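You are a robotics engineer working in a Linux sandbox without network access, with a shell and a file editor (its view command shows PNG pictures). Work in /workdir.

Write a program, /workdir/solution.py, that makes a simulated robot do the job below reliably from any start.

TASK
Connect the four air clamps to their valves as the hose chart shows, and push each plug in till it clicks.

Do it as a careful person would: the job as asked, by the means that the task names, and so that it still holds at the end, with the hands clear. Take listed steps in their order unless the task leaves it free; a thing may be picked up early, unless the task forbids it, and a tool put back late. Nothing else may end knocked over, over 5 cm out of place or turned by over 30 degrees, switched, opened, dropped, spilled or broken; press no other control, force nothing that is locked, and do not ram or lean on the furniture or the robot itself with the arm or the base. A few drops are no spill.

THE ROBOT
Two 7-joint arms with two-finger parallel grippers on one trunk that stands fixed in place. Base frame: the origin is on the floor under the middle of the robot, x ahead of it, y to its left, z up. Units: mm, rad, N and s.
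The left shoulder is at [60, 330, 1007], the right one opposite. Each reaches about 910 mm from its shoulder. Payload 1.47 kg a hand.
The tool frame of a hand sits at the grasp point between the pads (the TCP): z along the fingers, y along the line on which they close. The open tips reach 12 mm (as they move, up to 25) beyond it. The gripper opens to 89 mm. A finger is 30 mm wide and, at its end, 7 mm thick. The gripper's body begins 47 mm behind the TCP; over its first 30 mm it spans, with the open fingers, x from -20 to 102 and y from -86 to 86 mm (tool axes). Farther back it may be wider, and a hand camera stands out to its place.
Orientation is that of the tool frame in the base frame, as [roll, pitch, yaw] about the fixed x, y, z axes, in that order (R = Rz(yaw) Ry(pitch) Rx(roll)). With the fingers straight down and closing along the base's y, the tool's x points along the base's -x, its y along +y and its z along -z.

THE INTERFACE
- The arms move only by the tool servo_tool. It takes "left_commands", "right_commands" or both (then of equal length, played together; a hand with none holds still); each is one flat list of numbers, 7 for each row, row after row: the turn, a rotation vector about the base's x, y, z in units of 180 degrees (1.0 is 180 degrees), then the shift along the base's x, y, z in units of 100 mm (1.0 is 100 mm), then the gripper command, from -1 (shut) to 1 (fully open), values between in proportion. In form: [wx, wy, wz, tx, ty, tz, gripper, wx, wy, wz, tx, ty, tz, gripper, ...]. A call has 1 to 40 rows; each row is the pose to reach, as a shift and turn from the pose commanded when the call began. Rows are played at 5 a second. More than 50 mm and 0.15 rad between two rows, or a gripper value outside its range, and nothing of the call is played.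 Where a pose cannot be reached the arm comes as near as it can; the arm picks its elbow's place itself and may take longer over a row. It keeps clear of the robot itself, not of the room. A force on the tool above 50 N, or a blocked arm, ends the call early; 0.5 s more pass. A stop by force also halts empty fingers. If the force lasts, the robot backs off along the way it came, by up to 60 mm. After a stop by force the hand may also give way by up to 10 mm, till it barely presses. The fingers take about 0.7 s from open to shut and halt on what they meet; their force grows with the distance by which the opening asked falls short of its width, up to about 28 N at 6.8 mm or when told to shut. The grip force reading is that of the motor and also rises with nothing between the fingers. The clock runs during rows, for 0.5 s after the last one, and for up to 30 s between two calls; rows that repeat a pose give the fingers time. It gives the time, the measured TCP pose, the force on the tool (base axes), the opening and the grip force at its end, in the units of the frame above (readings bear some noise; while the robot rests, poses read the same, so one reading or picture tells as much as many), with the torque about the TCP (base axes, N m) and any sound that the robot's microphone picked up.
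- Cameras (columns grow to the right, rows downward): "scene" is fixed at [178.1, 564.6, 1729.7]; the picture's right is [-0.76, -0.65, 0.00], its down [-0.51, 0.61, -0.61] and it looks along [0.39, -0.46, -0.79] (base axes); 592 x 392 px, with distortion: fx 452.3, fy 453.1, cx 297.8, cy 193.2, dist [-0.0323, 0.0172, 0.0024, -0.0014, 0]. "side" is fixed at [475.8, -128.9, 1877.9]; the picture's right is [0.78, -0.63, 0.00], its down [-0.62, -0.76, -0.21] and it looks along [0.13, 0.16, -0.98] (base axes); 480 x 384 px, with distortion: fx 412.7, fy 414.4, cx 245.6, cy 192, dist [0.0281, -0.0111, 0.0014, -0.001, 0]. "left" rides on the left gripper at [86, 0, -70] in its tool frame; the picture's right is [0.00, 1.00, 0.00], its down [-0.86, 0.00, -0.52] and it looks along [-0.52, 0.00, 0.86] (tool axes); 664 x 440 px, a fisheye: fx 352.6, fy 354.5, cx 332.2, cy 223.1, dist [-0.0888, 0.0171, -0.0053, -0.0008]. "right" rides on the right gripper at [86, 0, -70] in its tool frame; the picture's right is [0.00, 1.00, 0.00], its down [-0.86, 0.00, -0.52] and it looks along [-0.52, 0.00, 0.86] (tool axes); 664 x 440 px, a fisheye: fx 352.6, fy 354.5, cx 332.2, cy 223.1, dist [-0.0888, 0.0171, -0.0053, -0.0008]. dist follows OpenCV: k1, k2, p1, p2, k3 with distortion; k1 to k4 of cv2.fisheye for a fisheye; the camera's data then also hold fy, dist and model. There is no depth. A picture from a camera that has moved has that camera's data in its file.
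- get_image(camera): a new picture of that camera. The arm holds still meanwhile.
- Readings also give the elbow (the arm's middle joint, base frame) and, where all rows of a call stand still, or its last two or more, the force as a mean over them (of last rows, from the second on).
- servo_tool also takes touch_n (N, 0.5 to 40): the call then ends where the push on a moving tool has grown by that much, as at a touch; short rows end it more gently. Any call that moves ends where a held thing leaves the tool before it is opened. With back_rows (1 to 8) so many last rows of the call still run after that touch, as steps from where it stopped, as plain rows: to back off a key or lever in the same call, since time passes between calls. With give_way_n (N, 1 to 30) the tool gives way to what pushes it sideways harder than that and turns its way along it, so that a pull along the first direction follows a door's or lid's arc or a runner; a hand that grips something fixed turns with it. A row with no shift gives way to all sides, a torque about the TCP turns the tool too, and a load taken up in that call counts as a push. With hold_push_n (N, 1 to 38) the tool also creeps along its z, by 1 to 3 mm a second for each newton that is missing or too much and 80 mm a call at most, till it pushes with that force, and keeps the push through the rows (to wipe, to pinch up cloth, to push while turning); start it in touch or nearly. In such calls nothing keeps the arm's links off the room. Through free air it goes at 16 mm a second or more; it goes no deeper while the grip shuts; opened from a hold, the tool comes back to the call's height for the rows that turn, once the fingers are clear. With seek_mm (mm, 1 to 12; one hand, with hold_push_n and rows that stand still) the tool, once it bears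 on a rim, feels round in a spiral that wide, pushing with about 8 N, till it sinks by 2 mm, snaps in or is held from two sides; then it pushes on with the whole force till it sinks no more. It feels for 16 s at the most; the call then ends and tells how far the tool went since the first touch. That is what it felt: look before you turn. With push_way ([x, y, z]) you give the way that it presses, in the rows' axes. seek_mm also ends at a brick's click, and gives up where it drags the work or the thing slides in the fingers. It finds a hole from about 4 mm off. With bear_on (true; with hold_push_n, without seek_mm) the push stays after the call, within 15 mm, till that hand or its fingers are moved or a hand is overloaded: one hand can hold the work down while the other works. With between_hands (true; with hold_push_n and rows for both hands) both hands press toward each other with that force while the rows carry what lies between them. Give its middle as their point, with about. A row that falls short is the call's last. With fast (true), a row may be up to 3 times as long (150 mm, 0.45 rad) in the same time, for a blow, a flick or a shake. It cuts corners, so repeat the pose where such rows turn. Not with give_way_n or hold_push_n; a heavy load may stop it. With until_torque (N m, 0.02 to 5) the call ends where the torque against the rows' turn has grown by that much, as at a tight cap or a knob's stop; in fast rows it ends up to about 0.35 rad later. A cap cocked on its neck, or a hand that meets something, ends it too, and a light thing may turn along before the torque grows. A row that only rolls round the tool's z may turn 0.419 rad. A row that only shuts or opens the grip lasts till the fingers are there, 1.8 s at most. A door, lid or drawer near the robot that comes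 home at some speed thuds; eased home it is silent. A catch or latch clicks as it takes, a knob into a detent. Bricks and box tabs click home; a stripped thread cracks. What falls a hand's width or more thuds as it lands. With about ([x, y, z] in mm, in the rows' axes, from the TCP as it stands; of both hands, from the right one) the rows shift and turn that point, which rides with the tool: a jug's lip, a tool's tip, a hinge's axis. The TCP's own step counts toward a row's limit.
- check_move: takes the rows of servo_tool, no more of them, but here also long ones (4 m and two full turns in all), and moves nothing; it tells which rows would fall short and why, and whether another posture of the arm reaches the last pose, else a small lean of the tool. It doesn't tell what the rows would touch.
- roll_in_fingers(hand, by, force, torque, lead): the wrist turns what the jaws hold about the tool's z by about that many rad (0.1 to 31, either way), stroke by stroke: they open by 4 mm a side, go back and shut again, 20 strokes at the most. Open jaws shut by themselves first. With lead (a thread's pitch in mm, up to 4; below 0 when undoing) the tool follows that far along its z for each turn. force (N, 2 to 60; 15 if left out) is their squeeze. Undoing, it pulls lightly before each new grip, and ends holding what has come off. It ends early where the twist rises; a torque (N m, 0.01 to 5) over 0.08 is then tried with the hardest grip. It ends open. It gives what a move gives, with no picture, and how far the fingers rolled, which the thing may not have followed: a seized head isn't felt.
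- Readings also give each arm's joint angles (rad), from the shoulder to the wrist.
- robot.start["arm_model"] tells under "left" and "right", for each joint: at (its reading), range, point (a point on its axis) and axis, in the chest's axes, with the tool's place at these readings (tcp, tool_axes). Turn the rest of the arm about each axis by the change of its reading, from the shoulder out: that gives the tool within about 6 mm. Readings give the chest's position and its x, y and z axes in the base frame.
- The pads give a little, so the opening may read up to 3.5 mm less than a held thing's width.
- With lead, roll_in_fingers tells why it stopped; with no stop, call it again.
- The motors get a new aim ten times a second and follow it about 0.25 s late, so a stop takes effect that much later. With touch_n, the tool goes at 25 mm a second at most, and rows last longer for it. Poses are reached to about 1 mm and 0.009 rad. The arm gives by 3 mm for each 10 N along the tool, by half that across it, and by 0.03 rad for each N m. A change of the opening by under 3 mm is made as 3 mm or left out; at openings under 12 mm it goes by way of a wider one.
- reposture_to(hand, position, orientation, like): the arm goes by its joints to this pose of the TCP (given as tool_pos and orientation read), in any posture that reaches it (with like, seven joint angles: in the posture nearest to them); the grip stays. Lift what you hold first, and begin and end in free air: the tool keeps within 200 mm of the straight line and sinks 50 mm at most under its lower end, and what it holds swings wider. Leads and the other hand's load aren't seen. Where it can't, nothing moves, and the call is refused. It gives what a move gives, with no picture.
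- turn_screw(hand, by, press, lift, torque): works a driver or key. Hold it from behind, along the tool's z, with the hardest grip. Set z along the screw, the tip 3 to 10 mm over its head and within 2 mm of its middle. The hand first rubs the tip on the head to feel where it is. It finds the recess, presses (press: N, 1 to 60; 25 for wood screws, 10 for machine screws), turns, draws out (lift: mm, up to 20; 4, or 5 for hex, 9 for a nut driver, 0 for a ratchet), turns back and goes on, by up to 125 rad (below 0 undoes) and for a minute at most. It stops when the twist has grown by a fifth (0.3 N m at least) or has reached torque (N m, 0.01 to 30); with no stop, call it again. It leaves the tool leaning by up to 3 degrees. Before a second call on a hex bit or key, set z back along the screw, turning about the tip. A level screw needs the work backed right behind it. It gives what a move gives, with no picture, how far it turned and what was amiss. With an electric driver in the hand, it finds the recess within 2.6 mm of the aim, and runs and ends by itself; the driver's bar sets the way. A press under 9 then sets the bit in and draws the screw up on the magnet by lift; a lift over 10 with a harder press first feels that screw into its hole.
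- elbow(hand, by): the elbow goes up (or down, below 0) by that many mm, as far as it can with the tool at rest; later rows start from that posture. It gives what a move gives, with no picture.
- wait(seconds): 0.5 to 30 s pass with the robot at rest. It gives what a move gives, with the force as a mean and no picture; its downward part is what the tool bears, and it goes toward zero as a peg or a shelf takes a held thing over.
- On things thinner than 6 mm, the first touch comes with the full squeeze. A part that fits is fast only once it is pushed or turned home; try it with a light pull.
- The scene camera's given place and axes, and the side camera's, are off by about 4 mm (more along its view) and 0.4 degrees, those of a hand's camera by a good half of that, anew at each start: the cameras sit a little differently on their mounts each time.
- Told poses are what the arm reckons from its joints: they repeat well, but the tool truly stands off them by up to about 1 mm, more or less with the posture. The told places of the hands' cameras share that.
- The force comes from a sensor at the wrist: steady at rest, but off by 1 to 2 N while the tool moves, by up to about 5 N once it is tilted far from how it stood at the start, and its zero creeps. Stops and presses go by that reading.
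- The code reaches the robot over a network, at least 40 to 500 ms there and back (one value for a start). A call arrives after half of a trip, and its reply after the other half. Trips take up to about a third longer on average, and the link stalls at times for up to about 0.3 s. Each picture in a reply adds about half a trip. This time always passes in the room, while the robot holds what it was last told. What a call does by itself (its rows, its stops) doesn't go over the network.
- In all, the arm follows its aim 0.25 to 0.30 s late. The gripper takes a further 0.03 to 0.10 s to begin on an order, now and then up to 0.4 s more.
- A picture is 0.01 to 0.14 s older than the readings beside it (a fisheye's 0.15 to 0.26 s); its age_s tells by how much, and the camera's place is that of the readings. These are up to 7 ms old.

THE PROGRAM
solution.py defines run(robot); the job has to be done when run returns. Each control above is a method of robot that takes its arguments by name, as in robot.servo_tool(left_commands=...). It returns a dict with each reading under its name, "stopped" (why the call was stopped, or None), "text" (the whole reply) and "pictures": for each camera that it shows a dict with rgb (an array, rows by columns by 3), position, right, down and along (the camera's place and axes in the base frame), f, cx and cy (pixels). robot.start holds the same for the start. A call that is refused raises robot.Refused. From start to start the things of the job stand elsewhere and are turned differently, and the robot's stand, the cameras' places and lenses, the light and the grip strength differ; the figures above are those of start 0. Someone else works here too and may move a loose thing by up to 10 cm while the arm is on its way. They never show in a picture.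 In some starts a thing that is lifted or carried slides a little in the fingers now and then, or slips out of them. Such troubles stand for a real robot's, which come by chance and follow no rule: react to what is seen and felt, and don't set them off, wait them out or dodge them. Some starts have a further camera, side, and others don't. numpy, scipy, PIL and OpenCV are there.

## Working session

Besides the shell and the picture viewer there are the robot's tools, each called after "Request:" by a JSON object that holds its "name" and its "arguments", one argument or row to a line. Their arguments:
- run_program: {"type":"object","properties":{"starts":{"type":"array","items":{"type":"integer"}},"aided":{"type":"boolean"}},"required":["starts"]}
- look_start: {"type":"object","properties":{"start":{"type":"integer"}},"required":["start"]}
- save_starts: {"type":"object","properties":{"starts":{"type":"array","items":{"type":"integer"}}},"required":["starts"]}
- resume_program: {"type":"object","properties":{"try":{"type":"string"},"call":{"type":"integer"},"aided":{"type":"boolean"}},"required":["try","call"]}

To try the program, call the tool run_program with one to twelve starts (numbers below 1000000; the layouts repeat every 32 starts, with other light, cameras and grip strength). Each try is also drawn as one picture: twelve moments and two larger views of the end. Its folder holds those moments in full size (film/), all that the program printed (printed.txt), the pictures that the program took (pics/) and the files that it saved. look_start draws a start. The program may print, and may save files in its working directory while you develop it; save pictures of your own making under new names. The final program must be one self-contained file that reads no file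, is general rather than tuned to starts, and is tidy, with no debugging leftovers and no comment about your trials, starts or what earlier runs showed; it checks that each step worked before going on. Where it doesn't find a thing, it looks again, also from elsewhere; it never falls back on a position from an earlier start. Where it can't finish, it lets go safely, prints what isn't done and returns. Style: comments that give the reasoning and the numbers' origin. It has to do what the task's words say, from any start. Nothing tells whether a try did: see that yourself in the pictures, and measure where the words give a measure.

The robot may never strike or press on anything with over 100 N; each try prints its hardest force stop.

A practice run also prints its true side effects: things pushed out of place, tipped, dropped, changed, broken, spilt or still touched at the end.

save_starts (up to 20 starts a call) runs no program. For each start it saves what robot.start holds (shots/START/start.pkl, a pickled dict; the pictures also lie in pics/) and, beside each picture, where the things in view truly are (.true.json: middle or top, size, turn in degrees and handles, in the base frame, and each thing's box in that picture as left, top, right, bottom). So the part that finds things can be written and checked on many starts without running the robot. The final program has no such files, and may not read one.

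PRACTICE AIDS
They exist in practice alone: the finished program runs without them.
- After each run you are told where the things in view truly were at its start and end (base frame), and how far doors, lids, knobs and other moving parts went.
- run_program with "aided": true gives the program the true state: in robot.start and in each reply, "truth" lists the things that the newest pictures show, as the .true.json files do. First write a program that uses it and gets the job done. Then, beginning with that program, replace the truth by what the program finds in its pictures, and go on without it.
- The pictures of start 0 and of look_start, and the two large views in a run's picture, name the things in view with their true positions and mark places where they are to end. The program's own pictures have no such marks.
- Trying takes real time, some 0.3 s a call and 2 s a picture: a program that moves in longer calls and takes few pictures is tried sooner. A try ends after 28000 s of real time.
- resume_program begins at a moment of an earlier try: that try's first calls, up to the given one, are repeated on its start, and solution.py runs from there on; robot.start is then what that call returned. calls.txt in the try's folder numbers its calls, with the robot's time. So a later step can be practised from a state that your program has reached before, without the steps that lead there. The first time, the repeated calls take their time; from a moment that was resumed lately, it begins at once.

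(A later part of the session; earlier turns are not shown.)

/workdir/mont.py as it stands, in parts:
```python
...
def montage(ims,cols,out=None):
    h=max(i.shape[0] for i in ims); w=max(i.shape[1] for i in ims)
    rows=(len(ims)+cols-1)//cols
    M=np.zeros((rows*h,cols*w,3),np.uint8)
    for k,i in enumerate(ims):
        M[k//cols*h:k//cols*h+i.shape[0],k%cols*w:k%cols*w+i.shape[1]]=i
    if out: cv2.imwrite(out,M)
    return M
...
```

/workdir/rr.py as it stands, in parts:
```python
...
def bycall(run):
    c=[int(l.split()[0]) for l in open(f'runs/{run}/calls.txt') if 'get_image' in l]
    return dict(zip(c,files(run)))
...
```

View /workdir/runs/045_start224/film.png

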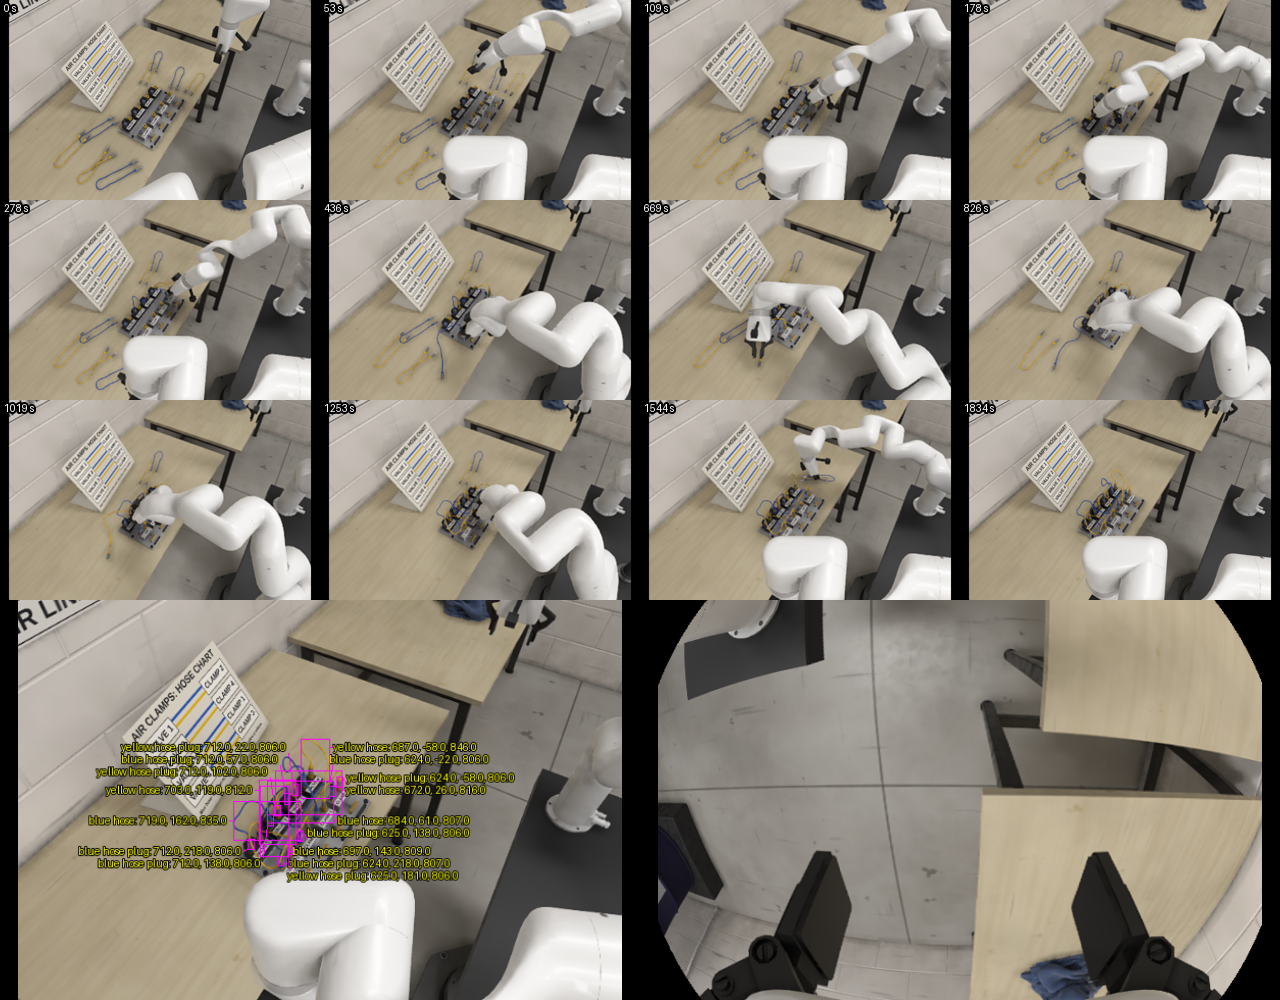

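```bash
cd /workdir && for s in 235 224 251 231; do echo "== $s"; python3 lg.py 045_start$s | cut -c1-170; done
```

```text
== 235

  76 #52 B l >C1b/35 rg rg rg b(624,104,-113|0.85) 
 181 #132 F l >V3b/40s-10 rg b(651,213,114|0.80) 
 270 #193 B l >C1y/40s10 rg rg rg y(818,6,-73|0.52) 
 371 #270 F l c0.97 y(731,163,72|0.53) V3y- TOW
 400 #287 F l y(655,119,143|0.75) V3y- TOW
 426 #304 F l t0 >V3y/40s-20 rg y(640,168,119|0.64) 
 521 #367 B r TOW
 557 #385 B r >C4b/40s-10 rg b(678,-488,96|0.71) 
 629 #438 F r >V2b/35 rg b(658,-412,-114|0.79) 
 719 #499 B r >C4y/35 rg y(590,-413,94|0.70) 
 795 #554 F r >V2y/35 rg y(658,-439,-111|0.75) 
 888 #616 B r >V4y/35s-20f145 -5.0/-26 ?/7 rg !shut 0.0 mm t
 953 #663 B r TOW !shut 0.0 mm o
 980 #680 B r >V4y/35s10f145 rg y(656,-434,-129|0.69) 
1068 #736 F r >C3y/35 rg y(647,-452,-58|0.79) 
1144 #787 B r >V4b/35s-10f167 rg b(839,-292,64|0.67) 
1223 #843 F r >C3b/86f167 rg b(691,-396,-129|0.73) 
1299 #895 B l t1 >V1y/35s10f193 rg rg rg y(751,125,-94|0.72) 
1413 #983 F l >C2y/86 rg y(721,135,150|0.58) 
1488 #1036 B l >V1b/35s20f193 ?/-23 rg rg rg b(762,182,-106|0.73) 
1598 #1118 F l >C2b/86 rg b(719,215,116|0.72)  CHK(16,0.3)
== 224

  61 #47 B r >C4b/35 rg b(663,-148,103|0.79) 
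 136 #103 F r >V2b/35s20 rg b(662,-207,-114|0.89) 
 228 #164 B r c0.35 >C4y/35 rg y(572,-164,90|0.76) 
 301 #218 F r >V2y/40s10 rg y(641,-241,-118|0.85) 
 391 #278 B l >C1b/35f200 rg rg rg b(587,352,-120|0.81) 
 494 #357 F l >V3b/35 -6.2/7 rg b(596,412,128|0.79) 
 582 #416 B l >C1y/35s20 rg y(688,373,-116|0.69) 
 652 #466 F l >V3y/35 rg y(639,371,117|0.70) 
 744 #529 B l TOW
 782 #547 B l >V1b/35f193 rg b(749,332,-64|0.71) 
 855 #602 F l >C2b/35s-20 rg b(724,440,112|0.63) 
 937 #658 B l y(883,363,-87|0.81) V1y@98- TOW
 974 #676 B l >V1y/35f193 1.1/13 NOTHOME -8.0/-27 ?/9 NOTHOME -4.0/-24 x ?/4 NOTHOME !plug did not go in
1114 #780 B l >V1y/40s-20f200 -2.7/-25 ?/11 rg y(612,474,157|0.73) 
1204 #842 F l >C2y/35 rg y(660,374,55|0.85) 
1282 #895 B r TOW !shut 0.0 mm o
1306 #912 B r u179 >V4y/35s-20f167 ?/-22 rg y(796,-105,98|0.87) 
1384 #970 F r fe=None !se's second plug is not in sight
1395 #979 F r fe=None UNPLUG [pop#986] >V4y/35f160 x x x x x rg
1526 #1085 F r c0.85 y(646,-268,-133|0.72) C3y- TOW
1559 #1102 F r c0.51 y(634,-230,-141|0.90) C3y- TOW
1588 #1119 F r c0.32 >C3y/35s20 2.8/-20 rg y(724,-264,-101|0.91) 
1670 #1174 B r >V4b/35f167 rg b(774,-193,49|0.79) 
1747 #1233 F r >C3b/86 rg b(702,-203,-136|0.84)  CHK(16,0.7)
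== 251

  65 #49 B l >C1y/35 rg rg rg y(691,224,-95|0.80) 
 173 #125 F l >V3y/35s-10 rg rg y(653,275,115|0.73) 
 286 #200 B l >C1b/35 rg rg rg b(598,251,-94|0.90) 
 392 #278 F l >V3b/35 rg rg rg b(636,310,118|0.74) 
 524 #368 B r >C4y/35 rg y(618,-273,93|0.80) 
 602 #423 F r >V2y/35 -6.0/8 rg y(641,-341,-118|0.82) 
 698 #484 B r b(802,-140,102|0.70) C4b@-88- TOW
 734 #502 B r >C4b/35 rg b(691,-451,30|0.72) 
 810 #552 F r >V2b/35 rg rg b(617,-317,-116|0.88) 
 921 #625 B r >V4y/35f160 -1.7/10 NOTHOME -4.0/-22 -3.0/8 rg !shut 0.0 mm t
1016 #692 B r TOW
1059 #711 B r >V4b/35f167 ?/-22 rg b(618,-321,50|0.79) 
1142 #769 F r t2 >C3b/86 rg b(678,-269,-139|0.82) 
1224 #826 B r y(693,-328,-152|0.81) V4y@-93- TOW !shut 0.0 mm o
1248 #842 B r >V4y/35f167 ?/13 rg rg y(708,-224,83|0.66) 
1349 #915 F r >C3y/86f167 rg y(753,-286,-91|0.65) 
1427 #967 B l y(874,251,-82|0.87) V1y@103- TOW
1466 #985 B l >V1y/35f193 rg y(664,289,-65|0.72) 
1546 #1040 F l >C2y/86 x -9.9/1 NOTHOME -2.7/-4 NOTHOME !left arm fell short of a pose (None)
1667 #1120 F l >C2y/86 rg y(697,242,112|0.64) 
1750 #1177 B l >V1b/35s10f193 ?/-22 rg rg rg b(779,279,-90|0.81) 
1866 #1262 F l >C2b/86 rg b(723,319,117|0.74)  CHK(16,0.2)
== 231

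  74 #51 B l >C1y/35 rg rg rg y(707,156,-104|0.73) 
 196 #135 F l >V3y/40s-20 rg rg rg y(655,174,115|0.76) 
 341 #230 B l >C1b/35 rg rg rg b(566,139,-81|0.89) 
 453 #306 F l >V3b/40s-10 rg rg rg b(635,211,119|0.85) 
 589 #396 B r b(846,-399,83|0.83) C4b@-98- >C4b/35s-30f167 5.0/-16 rg b(846,-399,83|0.83) 
 668 #444 F r fe=None !se's second plug is not in sight
 681 #453 F r fe=None UNPLUG [pop#460] >C4b/35 rg
 762 #500 F r c0.31 t15 >V2b/35 rg b(631,-443,-99|0.79) 
 860 #558 B r >C4y/35 rg rg y(757,-415,67|0.64) 
 959 #624 F r c0.81 y(690,-420,-104|0.87) V2y- TOW
 997 #641 F r >V2y/35 rg y(651,-449,-117|0.82) 
1097 #702 B r >V4b/35f167 rg b(691,-364,81|0.74) 
1185 #759 F r >C3b/86f167 rg rg rg b(707,-402,-134|0.68) 
1310 #843 B r c1.00 y(571,-392,116|0.63) V4y@-103- TOW
1348 #861 B r c0.74 y(597,-421,102|0.79) V4y@-103- c0.74 y(597,-421,102|0.79) V4y@-103- TOW
1391 #879 B r >V4y/35f167 rg rg y(680,-419,63|0.74) 
1496 #950 F r >C3y/40s10 rg y(694,-432,-119|0.76) 
1600 #1013 B l >V1b/35s20f193 x rg b(783,111,-95|0.76) 
1703 #1083 F l >C2b/86 rg b(731,205,116|0.76) 
1788 #1136 B l >V1y/35s20f193 rg y(815,127,-88|0.64) 
1877 #1193 F l >C2y/35s-20 rg y(741,230,92|0.82)  CHK(16,0.5)
```

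```bash
cd /workdir && awk '$2>="#" {n=substr($2,2)+0; if (n>=630 && n<=680) print}' runs/045_start235/log.txt | cut -c1-190
```

```text
 911.3 #631 < sight = -5.0/-26.3
 917.7 #632     servo 28 [ 694.7 -246.2  821.7] F [-0.4 -1.6  2.3] w 11.5 q [ 0.4  0.6 -0.3  1.9 -0.8  0.4 -1.6]   
 918.6 #633     servo 1 [ 694.7 -244.3  824.4] F [-0.5 -0.9  0.4] w 11.5 q [ 0.4  0.6 -0.2  1.9 -0.8  0.4 -1.6]   
 919.8 #634     servo 3 [ 694.8 -245.2  823. ] F [-0.5 -0.5  0.6] w 11.5 q [ 0.4  0.6 -0.2  1.9 -0.8  0.4 -1.6]   
 920.8 #635     servo 1 [ 695.4 -245.3  821.9] F [ 0.2 -0.9  2.3] w 11.5 q [ 0.4  0.6 -0.2  1.9 -0.8  0.4 -1.6]   
 921.9 #636     servo 2 [ 695.5 -246.6  820. ] F [ 2.  -2.3  4.4] w 11.5 q [ 0.4  0.6 -0.2  1.9 -0.8  0.4 -1.6]   
 923.0 #637     servo 2 [ 695.7 -247.2  818.7] F [ 3.1 -2.2  5.1] w 11.5 q [ 0.4  0.6 -0.2  1.8 -0.8  0.4 -1.6]   
 924.0 #638     servo 2 [ 695.7 -247.8  817.5] F [ 3.9 -3.   7.4] w 11.5 q [ 0.4  0.6 -0.3  1.8 -0.8  0.4 -1.6]   
 925.0 #639     servo 2 [ 695.8 -247.8  817.3] F [ 3.6 -2.5 11. ] w 11.5 q [ 0.4  0.6 -0.3  1.8 -0.8  0.4 -1.6]   
 926.2 #640     servo 2 [ 695.8 -247.6  817.2] F [-0.3 -2.9 17. ] w 11.2 q [ 0.4  0.6 -0.3  1.8 -0.8  0.4 -1.6]   
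 926.2 #640 < seat  = [-0.5 -0.5  0.6]
 926.2 #640 way [ 0.4 -2.3 -4.7]
 927.3 #641     servo 2 [ 695.7 -247.6  817.1] F [ 0.7 -2.5 18.7] w 11.2 q [ 0.4  0.6 -0.3  1.8 -0.8  0.4 -1.6]   
 928.3 #642     servo 2 [ 695.7 -247.5  817.1] F [-1.3 -2.3 21.5] w 11.2 q [ 0.4  0.6 -0.2  1.8 -0.8  0.4 -1.6]   
 929.4 #643     servo 2 [ 695.1 -246.8  816. ] F [-2.  -2.3 23.4] w 11.2 q [ 0.4  0.6 -0.2  1.8 -0.8  0.4 -1.6]   
 930.4 #644     servo 2 [ 694.7 -246.6  814.8] F [-2.3 -1.7 25.2] w 11.2 q [ 0.4  0.6 -0.2  1.8 -0.8  0.4 -1.6]   
 931.5 #645     servo 2 [ 694.3 -246.3  813.4] F [-0.9 -1.  25.8] w 11.2 q [ 0.4  0.6 -0.3  1.8 -0.8  0.4 -1.6]   
 932.5 #646     servo 2 [ 694.3 -246.1  813.3] F [-1.4 -1.2 28.6] w 11.2 q [ 0.4  0.6 -0.2  1.8 -0.8  0.4 -1.6]   
 933.6 #647     servo 2 [ 694.2 -246.   813.1] F [-2.  -0.8 31.8] w 11.2 q [ 0.4  0.6 -0.3  1.8 -0.8  0.4 -1.6]   
 936.2 #648     servo 10 [ 693.9 -246.5  813.5] F [0.7 0.2 2.3] w 11.2 q [ 0.4  0.6 -0.2  1.8 -0.8  0.4 -1.6]   
 937.4 #650 < sight = ?/6.8
 937.4 #650 > regrip 
 938.8 #651     servo 2 [ 693.7 -247.5  813.9] F [-0.5  0.3  1.8] w 19.2 q [ 0.4  0.6 -0.2  1.8 -0.8  0.4 -1.6]   
 940.2 #652     servo 4 [ 698.9 -248.   824.8] F [-0.6 -0.4  0.6] w 19.2 q [ 0.4  0.6 -0.2  1.8 -0.8  0.5 -1.6]   
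 941.5 #653     servo 2 [ 698.8 -248.   824.7] F [-0.3 -0.5  0.5] w 0.0 q [ 0.4  0.6 -0.2  1.8 -0.8  0.5 -1.6]   
 941.5 #653 ! regrip the fingers shut to 0.0 mm, which is not the plug alone
 941.5 #653 ! press_home the fingers shut to 0.0 mm, which is not the plug alone
 941.5 #653 ! bring the fingers shut to 0.0 mm, which is not the plug alone
 941.5 #653 ! begin the fingers shut to 0.0 mm, which is not the plug alone
 941.5 #653 PRINT trying again: the fingers shut to 0.0 mm, which is not the plug alone
 942.8 #654     servo 2 [ 698.8 -248.   824.7] F [-0.5 -0.5  0.7] w 19.8 q [ 0.4  0.6 -0.2  1.8 -0.8  0.5 -1.6]   
 944.4 #655     servo 4 [ 699.1 -247.8  951.1] F [-0.2 -0.8  1. ] w 19.8 q [ 0.3  0.4 -0.1  1.8 -0.7  0.7 -1.9]   
 946.4 #656     repos 0 [ 637.3 -514.6  960.8] F [-0.6  1.  -0.4] w 19.8 q [ 0.   0.4 -0.5  1.7  0.5  1.  -2.2]   
 947.3 #657     servo 1 [ 637.3 -514.5  960.9] F [-0.4  1.3  0. ] w 19.8 q [ 0.   0.4 -0.5  1.7  0.5  1.  -2.2]   
 948.9 #658     servo 2 [ 637.  -514.4  960.8] F [-0.7  0.8  0.3] w 89.0 q [ 0.   0.4 -0.5  1.7  0.5  1.  -2.2]   
 952.3 #661     servo 6 [ 643.5 -446.4  933.3] F [-1.9  3.1 -0.1] w 89.0 q [-0.3  0.6 -0.2  1.4  0.9  1.5 -2.5]   
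 953.4 #663 > begin r . ((V4b C3b) (V4y C3y))
 953.4 #663 plugs (b(839,-292,63|0.78) y(677,-311,57|0.73) b(807,-268,57|0.67) y(657,-435,-132|0.62))
 953.4 #663 < hoses = ((b(839,-292,63|0.78) b(807,-268,57|0.67)))
 953.4 #663 < hoses = ((y(677,-311,57|0.73)) (y(657,-435,-132|0.62)))
 953.4 #663 < staging_spots  = (s(789,-480,30|0.00) s(789,-520,30|0.00) s(729,-520,0|0.00) s(609,-400,90|0.00))
 953.4 #663 towing F y(657,-435,-132|0.62) 4
 953.4 #663 > tow ([ 803.1 -324.7  769.3] R) (([ 803.1 -324.7  794.3] R) ([ 80
 956.1 #664     servo 2 [ 643.5 -446.3  933.5] F [-1.9  3.2  0.2] w 19.8 q [-0.3  0.6 -0.2  1.4  0.9  1.5 -2.5]   
 957.0 #665     servo 1 [ 643.4 -446.1  945.5] F [-1.7  3.2 -0.3] w 19.8 q [-0.3  0.6 -0.2  1.4  0.9  1.5 -2.5]   
 960.7 #666     repos 0 [ 802.9 -324.3  954.5] F [-0.6  0.1  0.4] w 19.8 q [ 0.2  0.8 -0.3  1.1  0.2  0.9  0.1]   
 962.3 #667     servo 4 [ 803.2 -324.6  829.1] F [-0.5  0.3  0.6] w 19.8 q [ 0.2  0.9 -0.3  1.3  0.2  0.7  0.1]   
 963.5 #668     servo 3 [ 803.  -325.6  778.5] F [-0.6  0.   0.1] w 19.8 q [ 0.2  1.  -0.3  1.3  0.2  0.6  0.1]   
 965.1 #669     servo 4 [ 803.3 -324.5  769.1] F [0.4 0.4 2. ] w 19.8 q [ 0.2  1.  -0.3  1.3  0.2  0.6  0.1]   
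 966.4 #670     servo 2 [ 802.8 -324.1  768. ] F [-0.8  0.5  1.6] w 0.0 q [ 0.2  1.  -0.3  1.3  0.2  0.6  0.1]   
 966.4 #670 ! tow the fingers shut to 0.0 mm, which is not one hose
 966.4 #670 ! begin the fingers shut to 0.0 mm, which is not one hose
 966.4 #670 PRINT trying again: the fingers shut to 0.0 mm, which is not one hose
 967.6 #671     servo 2 [ 803.  -324.4  769. ] F [ 0.1 -0.7  2.3] w 19.5 q [ 0.2  1.  -0.3  1.3  0.2  0.6  0.1]   
 969.4 #672     servo 5 [ 803.2 -324.   952.6] F [-0.1  0.3  0.4] w 19.8 q [ 0.2  0.8 -0.3  1.1  0.2  0.9  0.1]   
 972.4 #673     repos 0 [ 712.3 -442.   970.2] F [0.7 0.4 0.1] w 19.8 q [-0.   0.9 -0.3  0.7  0.1  1.7 -1.8]   
 973.2 #674     servo 1 [ 711.9 -442.6  970.2] F [0.7 0.4 0. ] w 19.8 q [-0.   0.9 -0.3  0.7  0.1  1.7 -1.8]   
 974.9 #675     servo 2 [ 712.1 -442.5  969.9] F [0.5 0.3 0.3] w 89.0 q [-0.   0.9 -0.3  0.7  0.1  1.7 -1.8]   
 978.6 #678     servo 5 [ 707.8 -386.2  926.4] F [-0.6  2.3  0. ] w 89.0 q [-0.2  1.  -0.1  0.8  0.6  1.7 -1.9]   
 979.8 #680 > begin r . ((V4b C3b) (V4y C3y))
 979.8 #680 plugs (y(673,-312,52|0.81) b(839,-292,64|0.70) y(656,-434,-129|0.69) b(807,-269,58|0.59))
 979.8 #680 < hoses = ((b(839,-292,64|0.70) b(807,-269,58|0.59)))
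 979.8 #680 < hoses = ((y(673,-312,52|0.81) y(656,-434,-129|0.69)))
 979.8 #680 clutter 0.12 u 345
 979.8 #680 > pick 
```

```bash
cd /workdir && cat mm.py pv.py show.sh mont.py | head -60; ls runs/045_start235/pics | awk -F_ '$1>=600 && $1<=700' | grep png | tr '\n' ' '
```

```text
# mm.py out cols run:call ... : saved survey maps
import sys,glob,cv2
from mont import montage
ims=[]
for a in sys.argv[3:]:
    run,c=a.split(':'); f=min(glob.glob(f'runs/{run}/m_*.jpg'),key=lambda f:abs(int(f[-8:-4])-int(c))); im=cv2.imread(f)
    im=cv2.resize(im,None,fx=.62,fy=.62,interpolation=cv2.INTER_AREA); cv2.putText(im,run[9:],(5,30),0,.5,(0,0,255),1); ims.append(im)
montage(ims,int(sys.argv[2]),sys.argv[1])
# pv.py out run:port ... : crops of a port in the run's last three pictures
import sys
from rr import *
from mont import montage
P={'%s%d%s'%(p[0][0].upper(),p[1]+1,p[2][0]):p for p in PORTS}
ims=[]
for a in sys.argv[2:]:
    run,port=a.split(':')
    for f in files(run)[-3:]:
        h='left' if 'left' in f else 'right'; pl,m=calib(run,h); v=View(load(f),m); uv=v.project(pl.mouth(P[port])+10*UP)
        c=cv2.resize(cv2.getRectSubPix(cv2.imread(f),(70,70),tuple(map(float,uv))),None,fx=3,fy=3,interpolation=cv2.INTER_CUBIC); cv2.putText(c,a[9:],(3,14),0,.45,(0,0,255),1); ims.append(c)
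montage(ims,6,sys.argv[1])
#!/bin/bash
# show.sh run cols [pattern]
cd /workdir/runs/$1*/pics; python3 /workdir/mont.py /workdir/v/a.png $2 $(ls *.png | grep -v ^000 | grep -E "${3:-.}")
import sys,cv2,numpy as np
def montage(ims,cols,out=None):
    h=max(i.shape[0] for i in ims); w=max(i.shape[1] for i in ims)
    rows=(len(ims)+cols-1)//cols
    M=np.zeros((rows*h,cols*w,3),np.uint8)
    for k,i in enumerate(ims):
        M[k//cols*h:k//cols*h+i.shape[0],k%cols*w:k%cols*w+i.shape[1]]=i
    if out: cv2.imwrite(out,M)
    return M
if __name__=='__main__':
    montage([cv2.imread(p) for p in sys.argv[3:]],int(sys.argv[2]),sys.argv[1])
603_right.png 606_right.png 612_right.png 615_right.png 624_right.png 643_right.png 667_right.png 670_right.png 674_right.png 677_right.png 685_right.png 
```

```bash
cd /workdir && cat rr.py | head -40; ls runs/045_start235/pics/*.png | xargs -n1 basename | awk -F_ '$1>=540 && $1<=680' | tr '\n' ' '; sed -n '625,655p' runs/045_start235/calls.txt | cut -c1-100
```

```text
# offline helpers for runs
import glob,json,re,numpy as np,cv2
from geo import load
import lib
from lib import *
np.set_printoptions(precision=2,suppress=True,linewidth=170)
def files(run): return [f for f in sorted(glob.glob(f'runs/{run}/pics/*.png'),key=lambda f:int(f.split('/')[-1].split('_')[0])) if '/000_' not in f]
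def bycall(run):
    c=[int(l.split()[0]) for l in open(f'runs/{run}/calls.txt') if 'get_image' in l]
    return dict(zip(c,files(run)))
def calib(run,h):
    P=[load(f) for f in [f for f in files(run) if h in f][:4]]; V=[View(p,gains=white_balance(P[0])) for p in P]
    pl,m,n=fit_plate(V,search_plate(V[0])); return pl,m
_cal={}
def survey(run,call):
    B=bycall(run); cs=sorted(B); call=max(c for c in cs if c<=call); f=B[call]; f0=B[cs[cs.index(call)-1]]; h='left' if 'left' in f else 'right'
    if (run,h) not in _cal: _cal[run,h]=calib(run,h)
    pl,m=_cal[run,h]; c=pl.centre; s=1 if h=='left' else -1
    return Map([View(load(x),m) for x in (f0,f)],pl,(c[0]-220,c[0]+300),sorted([c[1],c[1]+620*s]))
def draw(m,k=1.):
    im=np.uint8(np.clip(m.rgb*1.2,0,255))[...,::-1].copy(); im=cv2.resize(im,None,fx=k,fy=k,interpolation=cv2.INTER_CUBIC)[::-1,::-1].copy(); H,W=im.shape[:2]
    def px(p): g=((np.asarray(p)[:2]-m.grid.origin)/m.grid.step+.5)*k; return (int(round(W-g[1]-.5)),int(round(H-g[0]-.5)))
    return im,px
546_right.png 549_right.png 553_right.png 556_right.png 564_right.png 582_right.png 603_right.png 606_right.png 612_right.png 615_right.png 624_right.png 643_right.png 667_right.png 670_right.png 674_right.png 677_right.png 625 897.4 s servo_tool
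626 898.8 s servo_tool
627 900.5 s servo_tool
628 909.3 s servo_tool
629 910.2 s servo_tool
630 911.3 s wait
631 911.4 s get_image
632 917.7 s servo_tool
633 918.6 s servo_tool
634 919.8 s servo_tool
635 920.8 s servo_tool
636 921.9 s servo_tool
637 923.0 s servo_tool
638 924.0 s servo_tool
639 925.0 s servo_tool
640 926.2 s servo_tool
641 927.3 s servo_tool
642 928.3 s servo_tool
643 929.4 s servo_tool
644 930.4 s servo_tool
645 931.5 s servo_tool
646 932.5 s servo_tool
647 933.6 s servo_tool
648 936.2 s servo_tool
649 937.4 s wait
650 937.5 s get_image
651 938.8 s servo_tool
652 940.2 s servo_tool
653 941.5 s servo_tool
654 942.8 s servo_tool
655 944.4 s servo_tool
```

```bash
cd /workdir && cat > pc.py <<'E'
# pc.py out cols run:call ... : the pictures taken at these calls
import sys
from rr import *
from mont import montage
ims=[]
for a in sys.argv[3:]:
    run,c=a.split(':'); B=bycall(run); k=min(B,key=lambda x:abs(x-int(c))); im=cv2.imread(B[k]); cv2.putText(im,'%s #%d'%(run[9:],k),(5,20),0,.6,(0,0,255),2); ims.append(im)
montage(ims,int(sys.argv[2]),sys.argv[1])
E
python3 pc.py v/a.png 2 045_start235:631 045_start235:650 045_start235:661 045_start235:622; python3 lg.py 045_start251 >/dev/null; awk '$2>="#" {n=substr($2,2)+0; if (n>=636 && n<=684) print}' runs/045_start251/log.txt | cut -c1-110
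```

```text
 935.7 #636     servo 2 [ 776.8 -269.6  767.2] F [-0.5 -0.3  0.4] w 12.8 q [-0.2  1.2  0.1  0.9  1.   1.2 -2. 
 935.7 #636 < pick  = G[y(776,-270,79|0.65) 35]
 935.7 #636 errand V4y front 160 slant 35 skew 0
 944.4 #637     servo 40 [ 691.2 -151.9  864.2] F [-0.3 -0.2 -0.3] w 12.8 q [ 0.6  0.5 -0.3  1.8 -0.7  0.4 -1.
 945.3 #638     servo 1 [ 692.2 -152.2  849. ] F [-0.2 -0.1 -0.6] w 12.8 q [ 0.6  0.5 -0.3  1.8 -0.7  0.4 -1.8
 946.5 #640 < sight = 1.1/-21.2
 952.9 #641     servo 27 [ 691.6 -152.4  828.1] F [-0.5 -0.2 -0.4] w 12.8 q [ 0.6  0.6 -0.3  1.8 -0.8  0.3 -1.
 953.8 #642     servo 1 [ 691.5 -151.3  831.2] F [-0.5  0.1 -0.4] w 12.8 q [ 0.6  0.6 -0.3  1.8 -0.8  0.4 -1.8
 955.1 #643     servo 3 [ 691.6 -151.8  828.8] F [-0.2 -0.3 -0.7] w 12.8 q [ 0.6  0.6 -0.3  1.8 -0.8  0.3 -1.8
 956.1 #644     servo 1 [ 691.7 -151.6  827.8] F [-0.1  0.1 -0.4] w 12.8 q [ 0.6  0.6 -0.3  1.8 -0.8  0.3 -1.8
 957.0 #645     servo 1 [ 692.2 -151.3  826.4] F [0.4 0.2 1. ] w 12.8 q [ 0.6  0.6 -0.3  1.8 -0.8  0.3 -1.8]  
 958.1 #646     servo 2 [ 691.7 -151.5  825.4] F [0.8 0.4 3.7] w 12.8 q [ 0.6  0.6 -0.3  1.8 -0.8  0.3 -1.7]  
 959.3 #647     servo 2 [ 691.7 -151.5  824.4] F [-0.2  0.   6.3] w 12.8 q [ 0.6  0.6 -0.3  1.8 -0.8  0.3 -1.7
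 960.4 #648     servo 2 [ 691.9 -151.6  823.2] F [-0.1 -0.1  9.3] w 12.8 q [ 0.6  0.6 -0.3  1.8 -0.8  0.3 -1.7
 961.5 #649     servo 2 [ 691.9 -151.4  822.8] F [ 0.2 -0.3 11.7] w 12.8 q [ 0.6  0.6 -0.3  1.8 -0.8  0.3 -1.7
 961.5 #649 < seat  = [-0.2 -0.3 -0.7]
 961.5 #649 way [-0.3 -0.1 -3.6]
 962.6 #650     servo 2 [ 691.8 -151.3  822.1] F [ 0.  -0.3 14.9] w 12.8 q [ 0.6  0.6 -0.3  1.8 -0.8  0.3 -1.7
 963.7 #651     servo 2 [ 692.  -151.1  821.6] F [-0.1 -0.6 17.8] w 12.8 q [ 0.6  0.6 -0.3  1.8 -0.8  0.3 -1.7
 964.8 #652     servo 2 [ 691.6 -151.1  819.5] F [ 0.7 -0.4 19. ] w 12.8 q [ 0.6  0.6 -0.3  1.8 -0.8  0.3 -1.7
 965.9 #653     servo 2 [ 691.  -150.9  817.6] F [ 1.5  0.2 18.5] w 12.8 q [ 0.6  0.6 -0.3  1.8 -0.8  0.3 -1.7
 967.0 #654     servo 2 [ 690.8 -150.7  815.3] F [ 0.5  0.1 19.6] w 12.8 q [ 0.6  0.6 -0.3  1.8 -0.8  0.3 -1.7
 969.1 #655     servo 7 [ 690.9 -151.   815.4] F [2.4 1.6 1.3] w 12.8 q [ 0.6  0.6 -0.3  1.8 -0.8  0.3 -1.8]  
 970.3 #657 < sight = -1.7/9.9
 970.3 #657 < press_home  = False
 972.5 #658     servo 5 [ 689.4 -152.8  843.6] F [ 0.1  0.  -0.4] w 12.8 q [ 0.5  0.5 -0.2  1.8 -0.7  0.4 -1.8
 973.7 #660 < sight = -4.0/-22.4
 980.1 #661     servo 27 [ 692.1 -151.4  822.9] F [ 0.1  0.1 -0.2] w 12.8 q [ 0.6  0.6 -0.3  1.8 -0.7  0.3 -1.
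 981.2 #662     servo 1 [ 687.1 -150.8  825.1] F [-0.1  0.1 -0.3] w 12.8 q [ 0.6  0.6 -0.3  1.9 -0.8  0.3 -1.7
 982.5 #663     servo 3 [ 688.2 -149.8  823.9] F [-0.3 -0.4 -0.2] w 12.8 q [ 0.6  0.6 -0.3  1.9 -0.8  0.3 -1.7
 983.4 #664     servo 1 [ 688.3 -150.   821.8] F [-0.5 -0.4  0.2] w 12.8 q [ 0.6  0.6 -0.3  1.9 -0.8  0.3 -1.7
 984.3 #665     servo 1 [ 688.3 -149.9  820.3] F [-0.2 -0.5  0.2] w 12.8 q [ 0.6  0.6 -0.3  1.8 -0.8  0.3 -1.7
 985.2 #666     servo 1 [ 688.5 -149.9  819.7] F [-0.2 -0.4  2.8] w 12.8 q [ 0.6  0.6 -0.3  1.8 -0.8  0.3 -1.7
 986.3 #667     servo 2 [ 688.7 -150.   819.3] F [ 0.2 -0.7  4.5] w 12.8 q [ 0.6  0.6 -0.3  1.8 -0.8  0.3 -1.7
 987.5 #668     servo 2 [ 688.4 -149.8  818.3] F [0.6 0.2 6.8] w 12.8 q [ 0.6  0.6 -0.3  1.8 -0.8  0.3 -1.7]  
 988.6 #669     servo 2 [ 688.5 -149.8  817.9] F [ 0.4 -0.6 10.5] w 12.8 q [ 0.6  0.6 -0.3  1.8 -0.8  0.3 -1.7
 989.7 #670     servo 2 [ 688.7 -149.7  817.9] F [-0.1 -1.  13.9] w 12.8 q [ 0.6  0.6 -0.3  1.8 -0.8  0.3 -1.7
 989.7 #670 < seat  = [-0.3 -0.4 -0.2]
 989.7 #670 way [ 0.2  0.2 -1.8]
 990.8 #671     servo 2 [ 688.7 -149.7  817.8] F [ 0.  -0.7 16.9] w 12.8 q [ 0.6  0.6 -0.3  1.8 -0.8  0.3 -1.7
 991.9 #672     servo 2 [ 688.5 -149.8  816.3] F [-2.  -1.4 19.4] w 12.8 q [ 0.6  0.6 -0.3  1.8 -0.8  0.3 -1.7
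 993.0 #673     servo 2 [ 688.4 -149.8  814.9] F [-0.4 -1.1 20.1] w 12.8 q [ 0.6  0.6 -0.3  1.8 -0.8  0.3 -1.7
 994.1 #674     servo 2 [ 688.4 -149.6  813.8] F [ 1.6 -0.5 21.7] w 12.8 q [ 0.6  0.6 -0.3  1.8 -0.8  0.3 -1.7
 995.2 #675     servo 2 [ 687.3 -149.5  809.5] F [ 0.8  0.  19.8] w 11.2 q [ 0.6  0.6 -0.3  1.8 -0.8  0.3 -1.7
 997.3 #676     servo 7 [ 687.  -149.5  810.1] F [1.9 1.2 2.6] w 11.2 q [ 0.6  0.6 -0.3  1.8 -0.8  0.3 -1.7]  
 998.2 #677     servo 1 [ 687.  -149.4  810.4] F [1.2 1.8 0.9] w 11.2 q [ 0.6  0.6 -0.3  1.8 -0.8  0.3 -1.7]  
 999.5 #679 < sight = -3.0/8.1
 999.5 #679 > regrip 
1001.1 #680     servo 2 [ 687.1 -150.6  810.5] F [ 0.4 -0.1  0.5] w 18.8 q [ 0.6  0.6 -0.3  1.8 -0.8  0.3 -1.7
1002.9 #681     servo 5 [ 696.3 -153.8  826.4] F [-0.4 -0.3 -0.1] w 18.8 q [ 0.5  0.6 -0.3  1.8 -0.7  0.3 -1.8
1004.2 #682     servo 2 [ 696.2 -153.8  826.4] F [-0.4 -0.3 -0.3] w 0.0 q [ 0.5  0.6 -0.3  1.8 -0.7  0.3 -1.8]
1004.2 #682 ! regrip the fingers shut to 0.0 mm, which is not the plug alone
1004.2 #682 ! press_home the fingers shut to 0.0 mm, which is not the plug alone
1004.2 #682 ! bring the fingers shut to 0.0 mm, which is not the plug alone
1004.2 #682 ! begin the fingers shut to 0.0 mm, which is not the plug alone
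1004.2 #682 PRINT trying again: the fingers shut to 0.0 mm, which is not the plug alone
1005.5 #683     servo 2 [ 696.2 -153.8  826.4] F [-0.4 -0.4 -0.2] w 20.0 q [ 0.5  0.6 -0.3  1.8 -0.7  0.3 -1.8
1007.1 #684     servo 4 [ 695.7 -154.2  950.9] F [ 0.1 -0.1  0. ] w 20.0 q [ 0.5  0.4 -0.1  1.8 -0.6  0.6 -2. 
```

View /workdir/v/a.png

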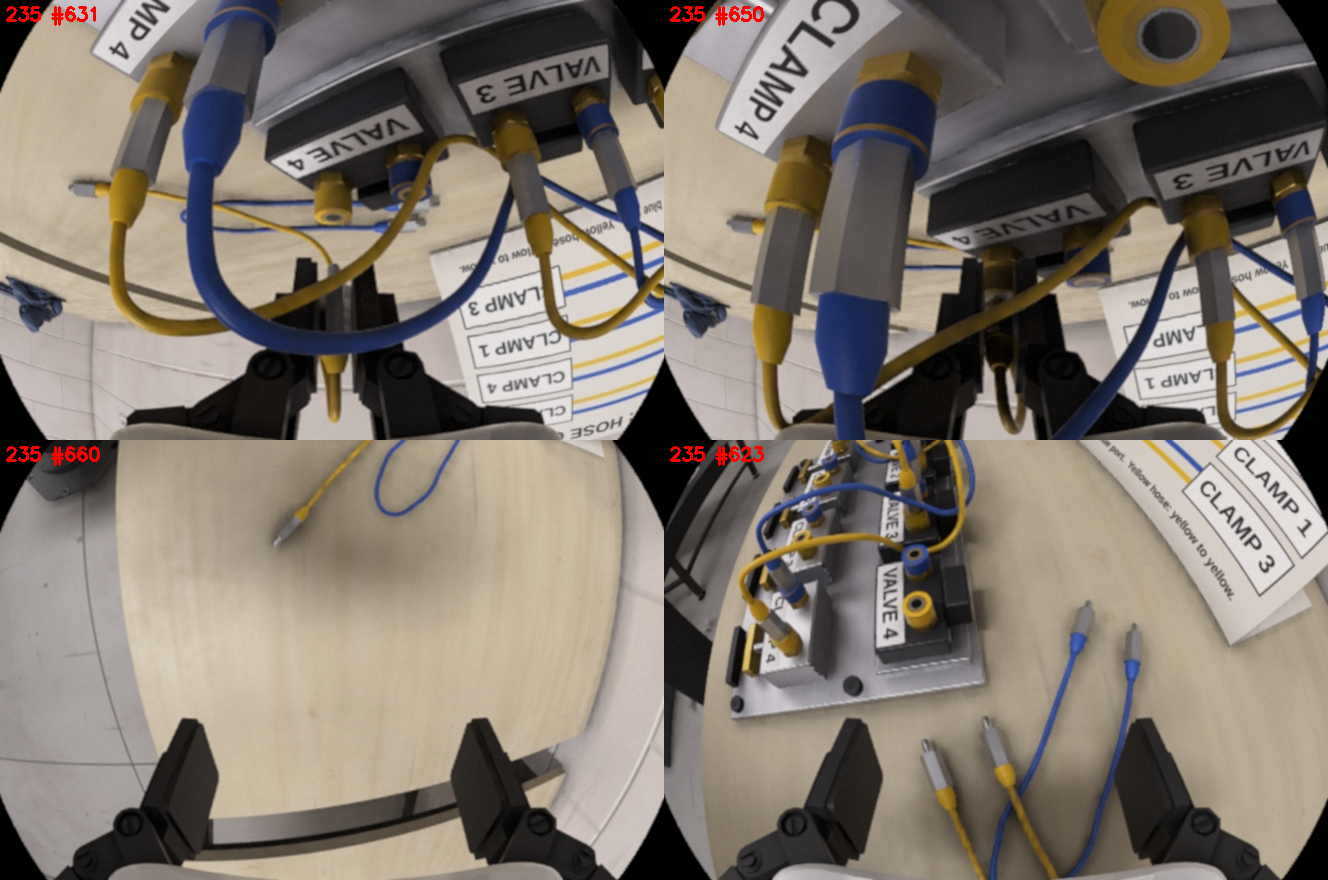

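```bash
cd /workdir && for b in 034 036 041 045; do echo "== $b"; grep -h -B4 "PRINT trying" runs/${b}_*/log.txt | grep -E "^ *[0-9.]+ #[0-9]+ (! |PRINT)" | awk '{ $1="";$2=""; print }' | awk '/PRINT/{print first; first=""; next} first==""{first=$0}' | sed 's/to [1-9][0-9.]* mm/to N mm/' | sort | uniq -c | sort -rn | cut -c1-110; done; echo; grep -c regrip runs/045_*/log.txt | tr '\n' ' '; cat t43.py | head -40
```

```text
== 034
      3   ! finish a hose's second plug is not in sight
      2   ! tow the fingers shut to N mm, which is not one hose
      2   ! bring the plug did not go in
      1   ! tow the right arm fell short of a pose (stopped in row 3 (right hand): the force on the tool passe
      1   ! tow the fingers shut to 0.0 mm, which is not one hose
== 036
     23   ! begin no hose was found within reach and with room to lay it out
      3   ! finish a hose's second plug is not in sight
      3   ! bring the plug did not go in
      1   ! tow the fingers shut to N mm, which is not one hose
== 041
     24   ! pick the fingers shut to 0.0 mm, which is not the plug alone
     19   ! begin no hose was found within reach and with room to lay it out
     16   ! finish a hose's second plug is not in sight
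      3   ! regrip the fingers shut to 0.0 mm, which is not the plug alone
      2   ! inspect the plug is no longer there
      1   ! unplug the left arm fell short of a pose (None)
      1   ! bring the right arm fell short of a pose (stopped in row 18 (right hand): the force on the tool pa
      1   ! bring the right arm fell short of a pose (stopped in row 14 (right hand): the held thing left the 
      1   ! bring the right arm fell short of a pose (None)
== 045
      3   ! tow the fingers shut to 0.0 mm, which is not one hose
      3   ! finish a hose's second plug is not in sight
      2   ! regrip the fingers shut to 0.0 mm, which is not the plug alone
      1   ! tow the fingers shut to N mm, which is not one hose
      1   ! press_home the fingers shut to N mm, which is not the plug alone
      1   ! bring the plug did not go in
      1   ! bring the left arm fell short of a pose (None)

runs/045_start224/log.txt:38 runs/045_start229/log.txt:48 runs/045_start230/log.txt:58 runs/045_start231/log.txt:58 runs/045_start233/log.txt:52 runs/045_start235/log.txt:50 runs/045_start239/log.txt:74 runs/045_start240/log.txt:68 runs/045_start241/log.txt:48 runs/045_start248/log.txt:76 runs/045_start251/log.txt:56 runs/045_start254/log.txt:50 import glob,re,sys,numpy as np
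rows=[]
for f in sorted(glob.glob('runs/03[0-9]_*/log.txt')+glob.glob('runs/04*/log.txt')):
    L=open(f).read().split('\n'); st=None; misses=0
    for i,l in enumerate(L):
        if ' errand ' in l: misses=0; er=l.split('errand ')[1]
        m=re.search(r'way \[ *(\S+) +(\S+) +(\S+?) *\]',l)
        if m:
            w=[float(x) for x in m.groups()]
            if 'None' in L[i-1]: misses+=1; st=None
            else: st=dict(run=f[5:18],call=l.split()[1],way=-w[2],side=np.hypot(*w[:2]),miss=misses,er=er,snap=False,sg=None,rg=0,s0=sg0)
        if 'sight =' in l: sg0=l.split('= ')[1].strip()
        if st is None: continue
        if 'snap' in l and not st['rg']: st['snap']=True
        if 'sight =' in l and not st['rg']: st['sg']=l.split('= ')[1].strip()
        if '> regrip' in l: st['rg']+=1
        if 'press_home' in l: st['out']='drop' if '!' in l else l.split('= ')[1].strip(); rows.append(st); st=None
print(len(rows),sum(r['snap'] for r in rows))
R=[r for r in rows if not r['snap'] and r['sg']]
d=lambda r:float(r['sg'].split('/')[1])
good=[r for r in R if r['out']=='True']
print('good seen',np.sort([d(r) for r in good if '?' not in r['sg']]))
print('good unseen',np.sort([d(r) for r in good if '?' in r['sg']]))
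print('misses before good',np.bincount([r['miss'] for r in rows if r['out']=='True']))
for r in rows:
    if r['out']!='True' or (r['sg'] and '?' not in r['sg'] and d(r)<4): print(' '.join('%s'%(round(v,1) if isinstance(v,float) else v) for v in r.values()))
```

```bash
cd /workdir && python3 mm.py v/a.png 3 045_start231:396 045_start231:444 045_start224:912 045_start224:970 045_start224:895 045_start251:826 045_start235:663 $(python3 lg.py 045_start254 | grep -B1 -m1 "not in sight" | awk '{print "045_start254:" substr($2,2)}')
```

```text
(no output)
```

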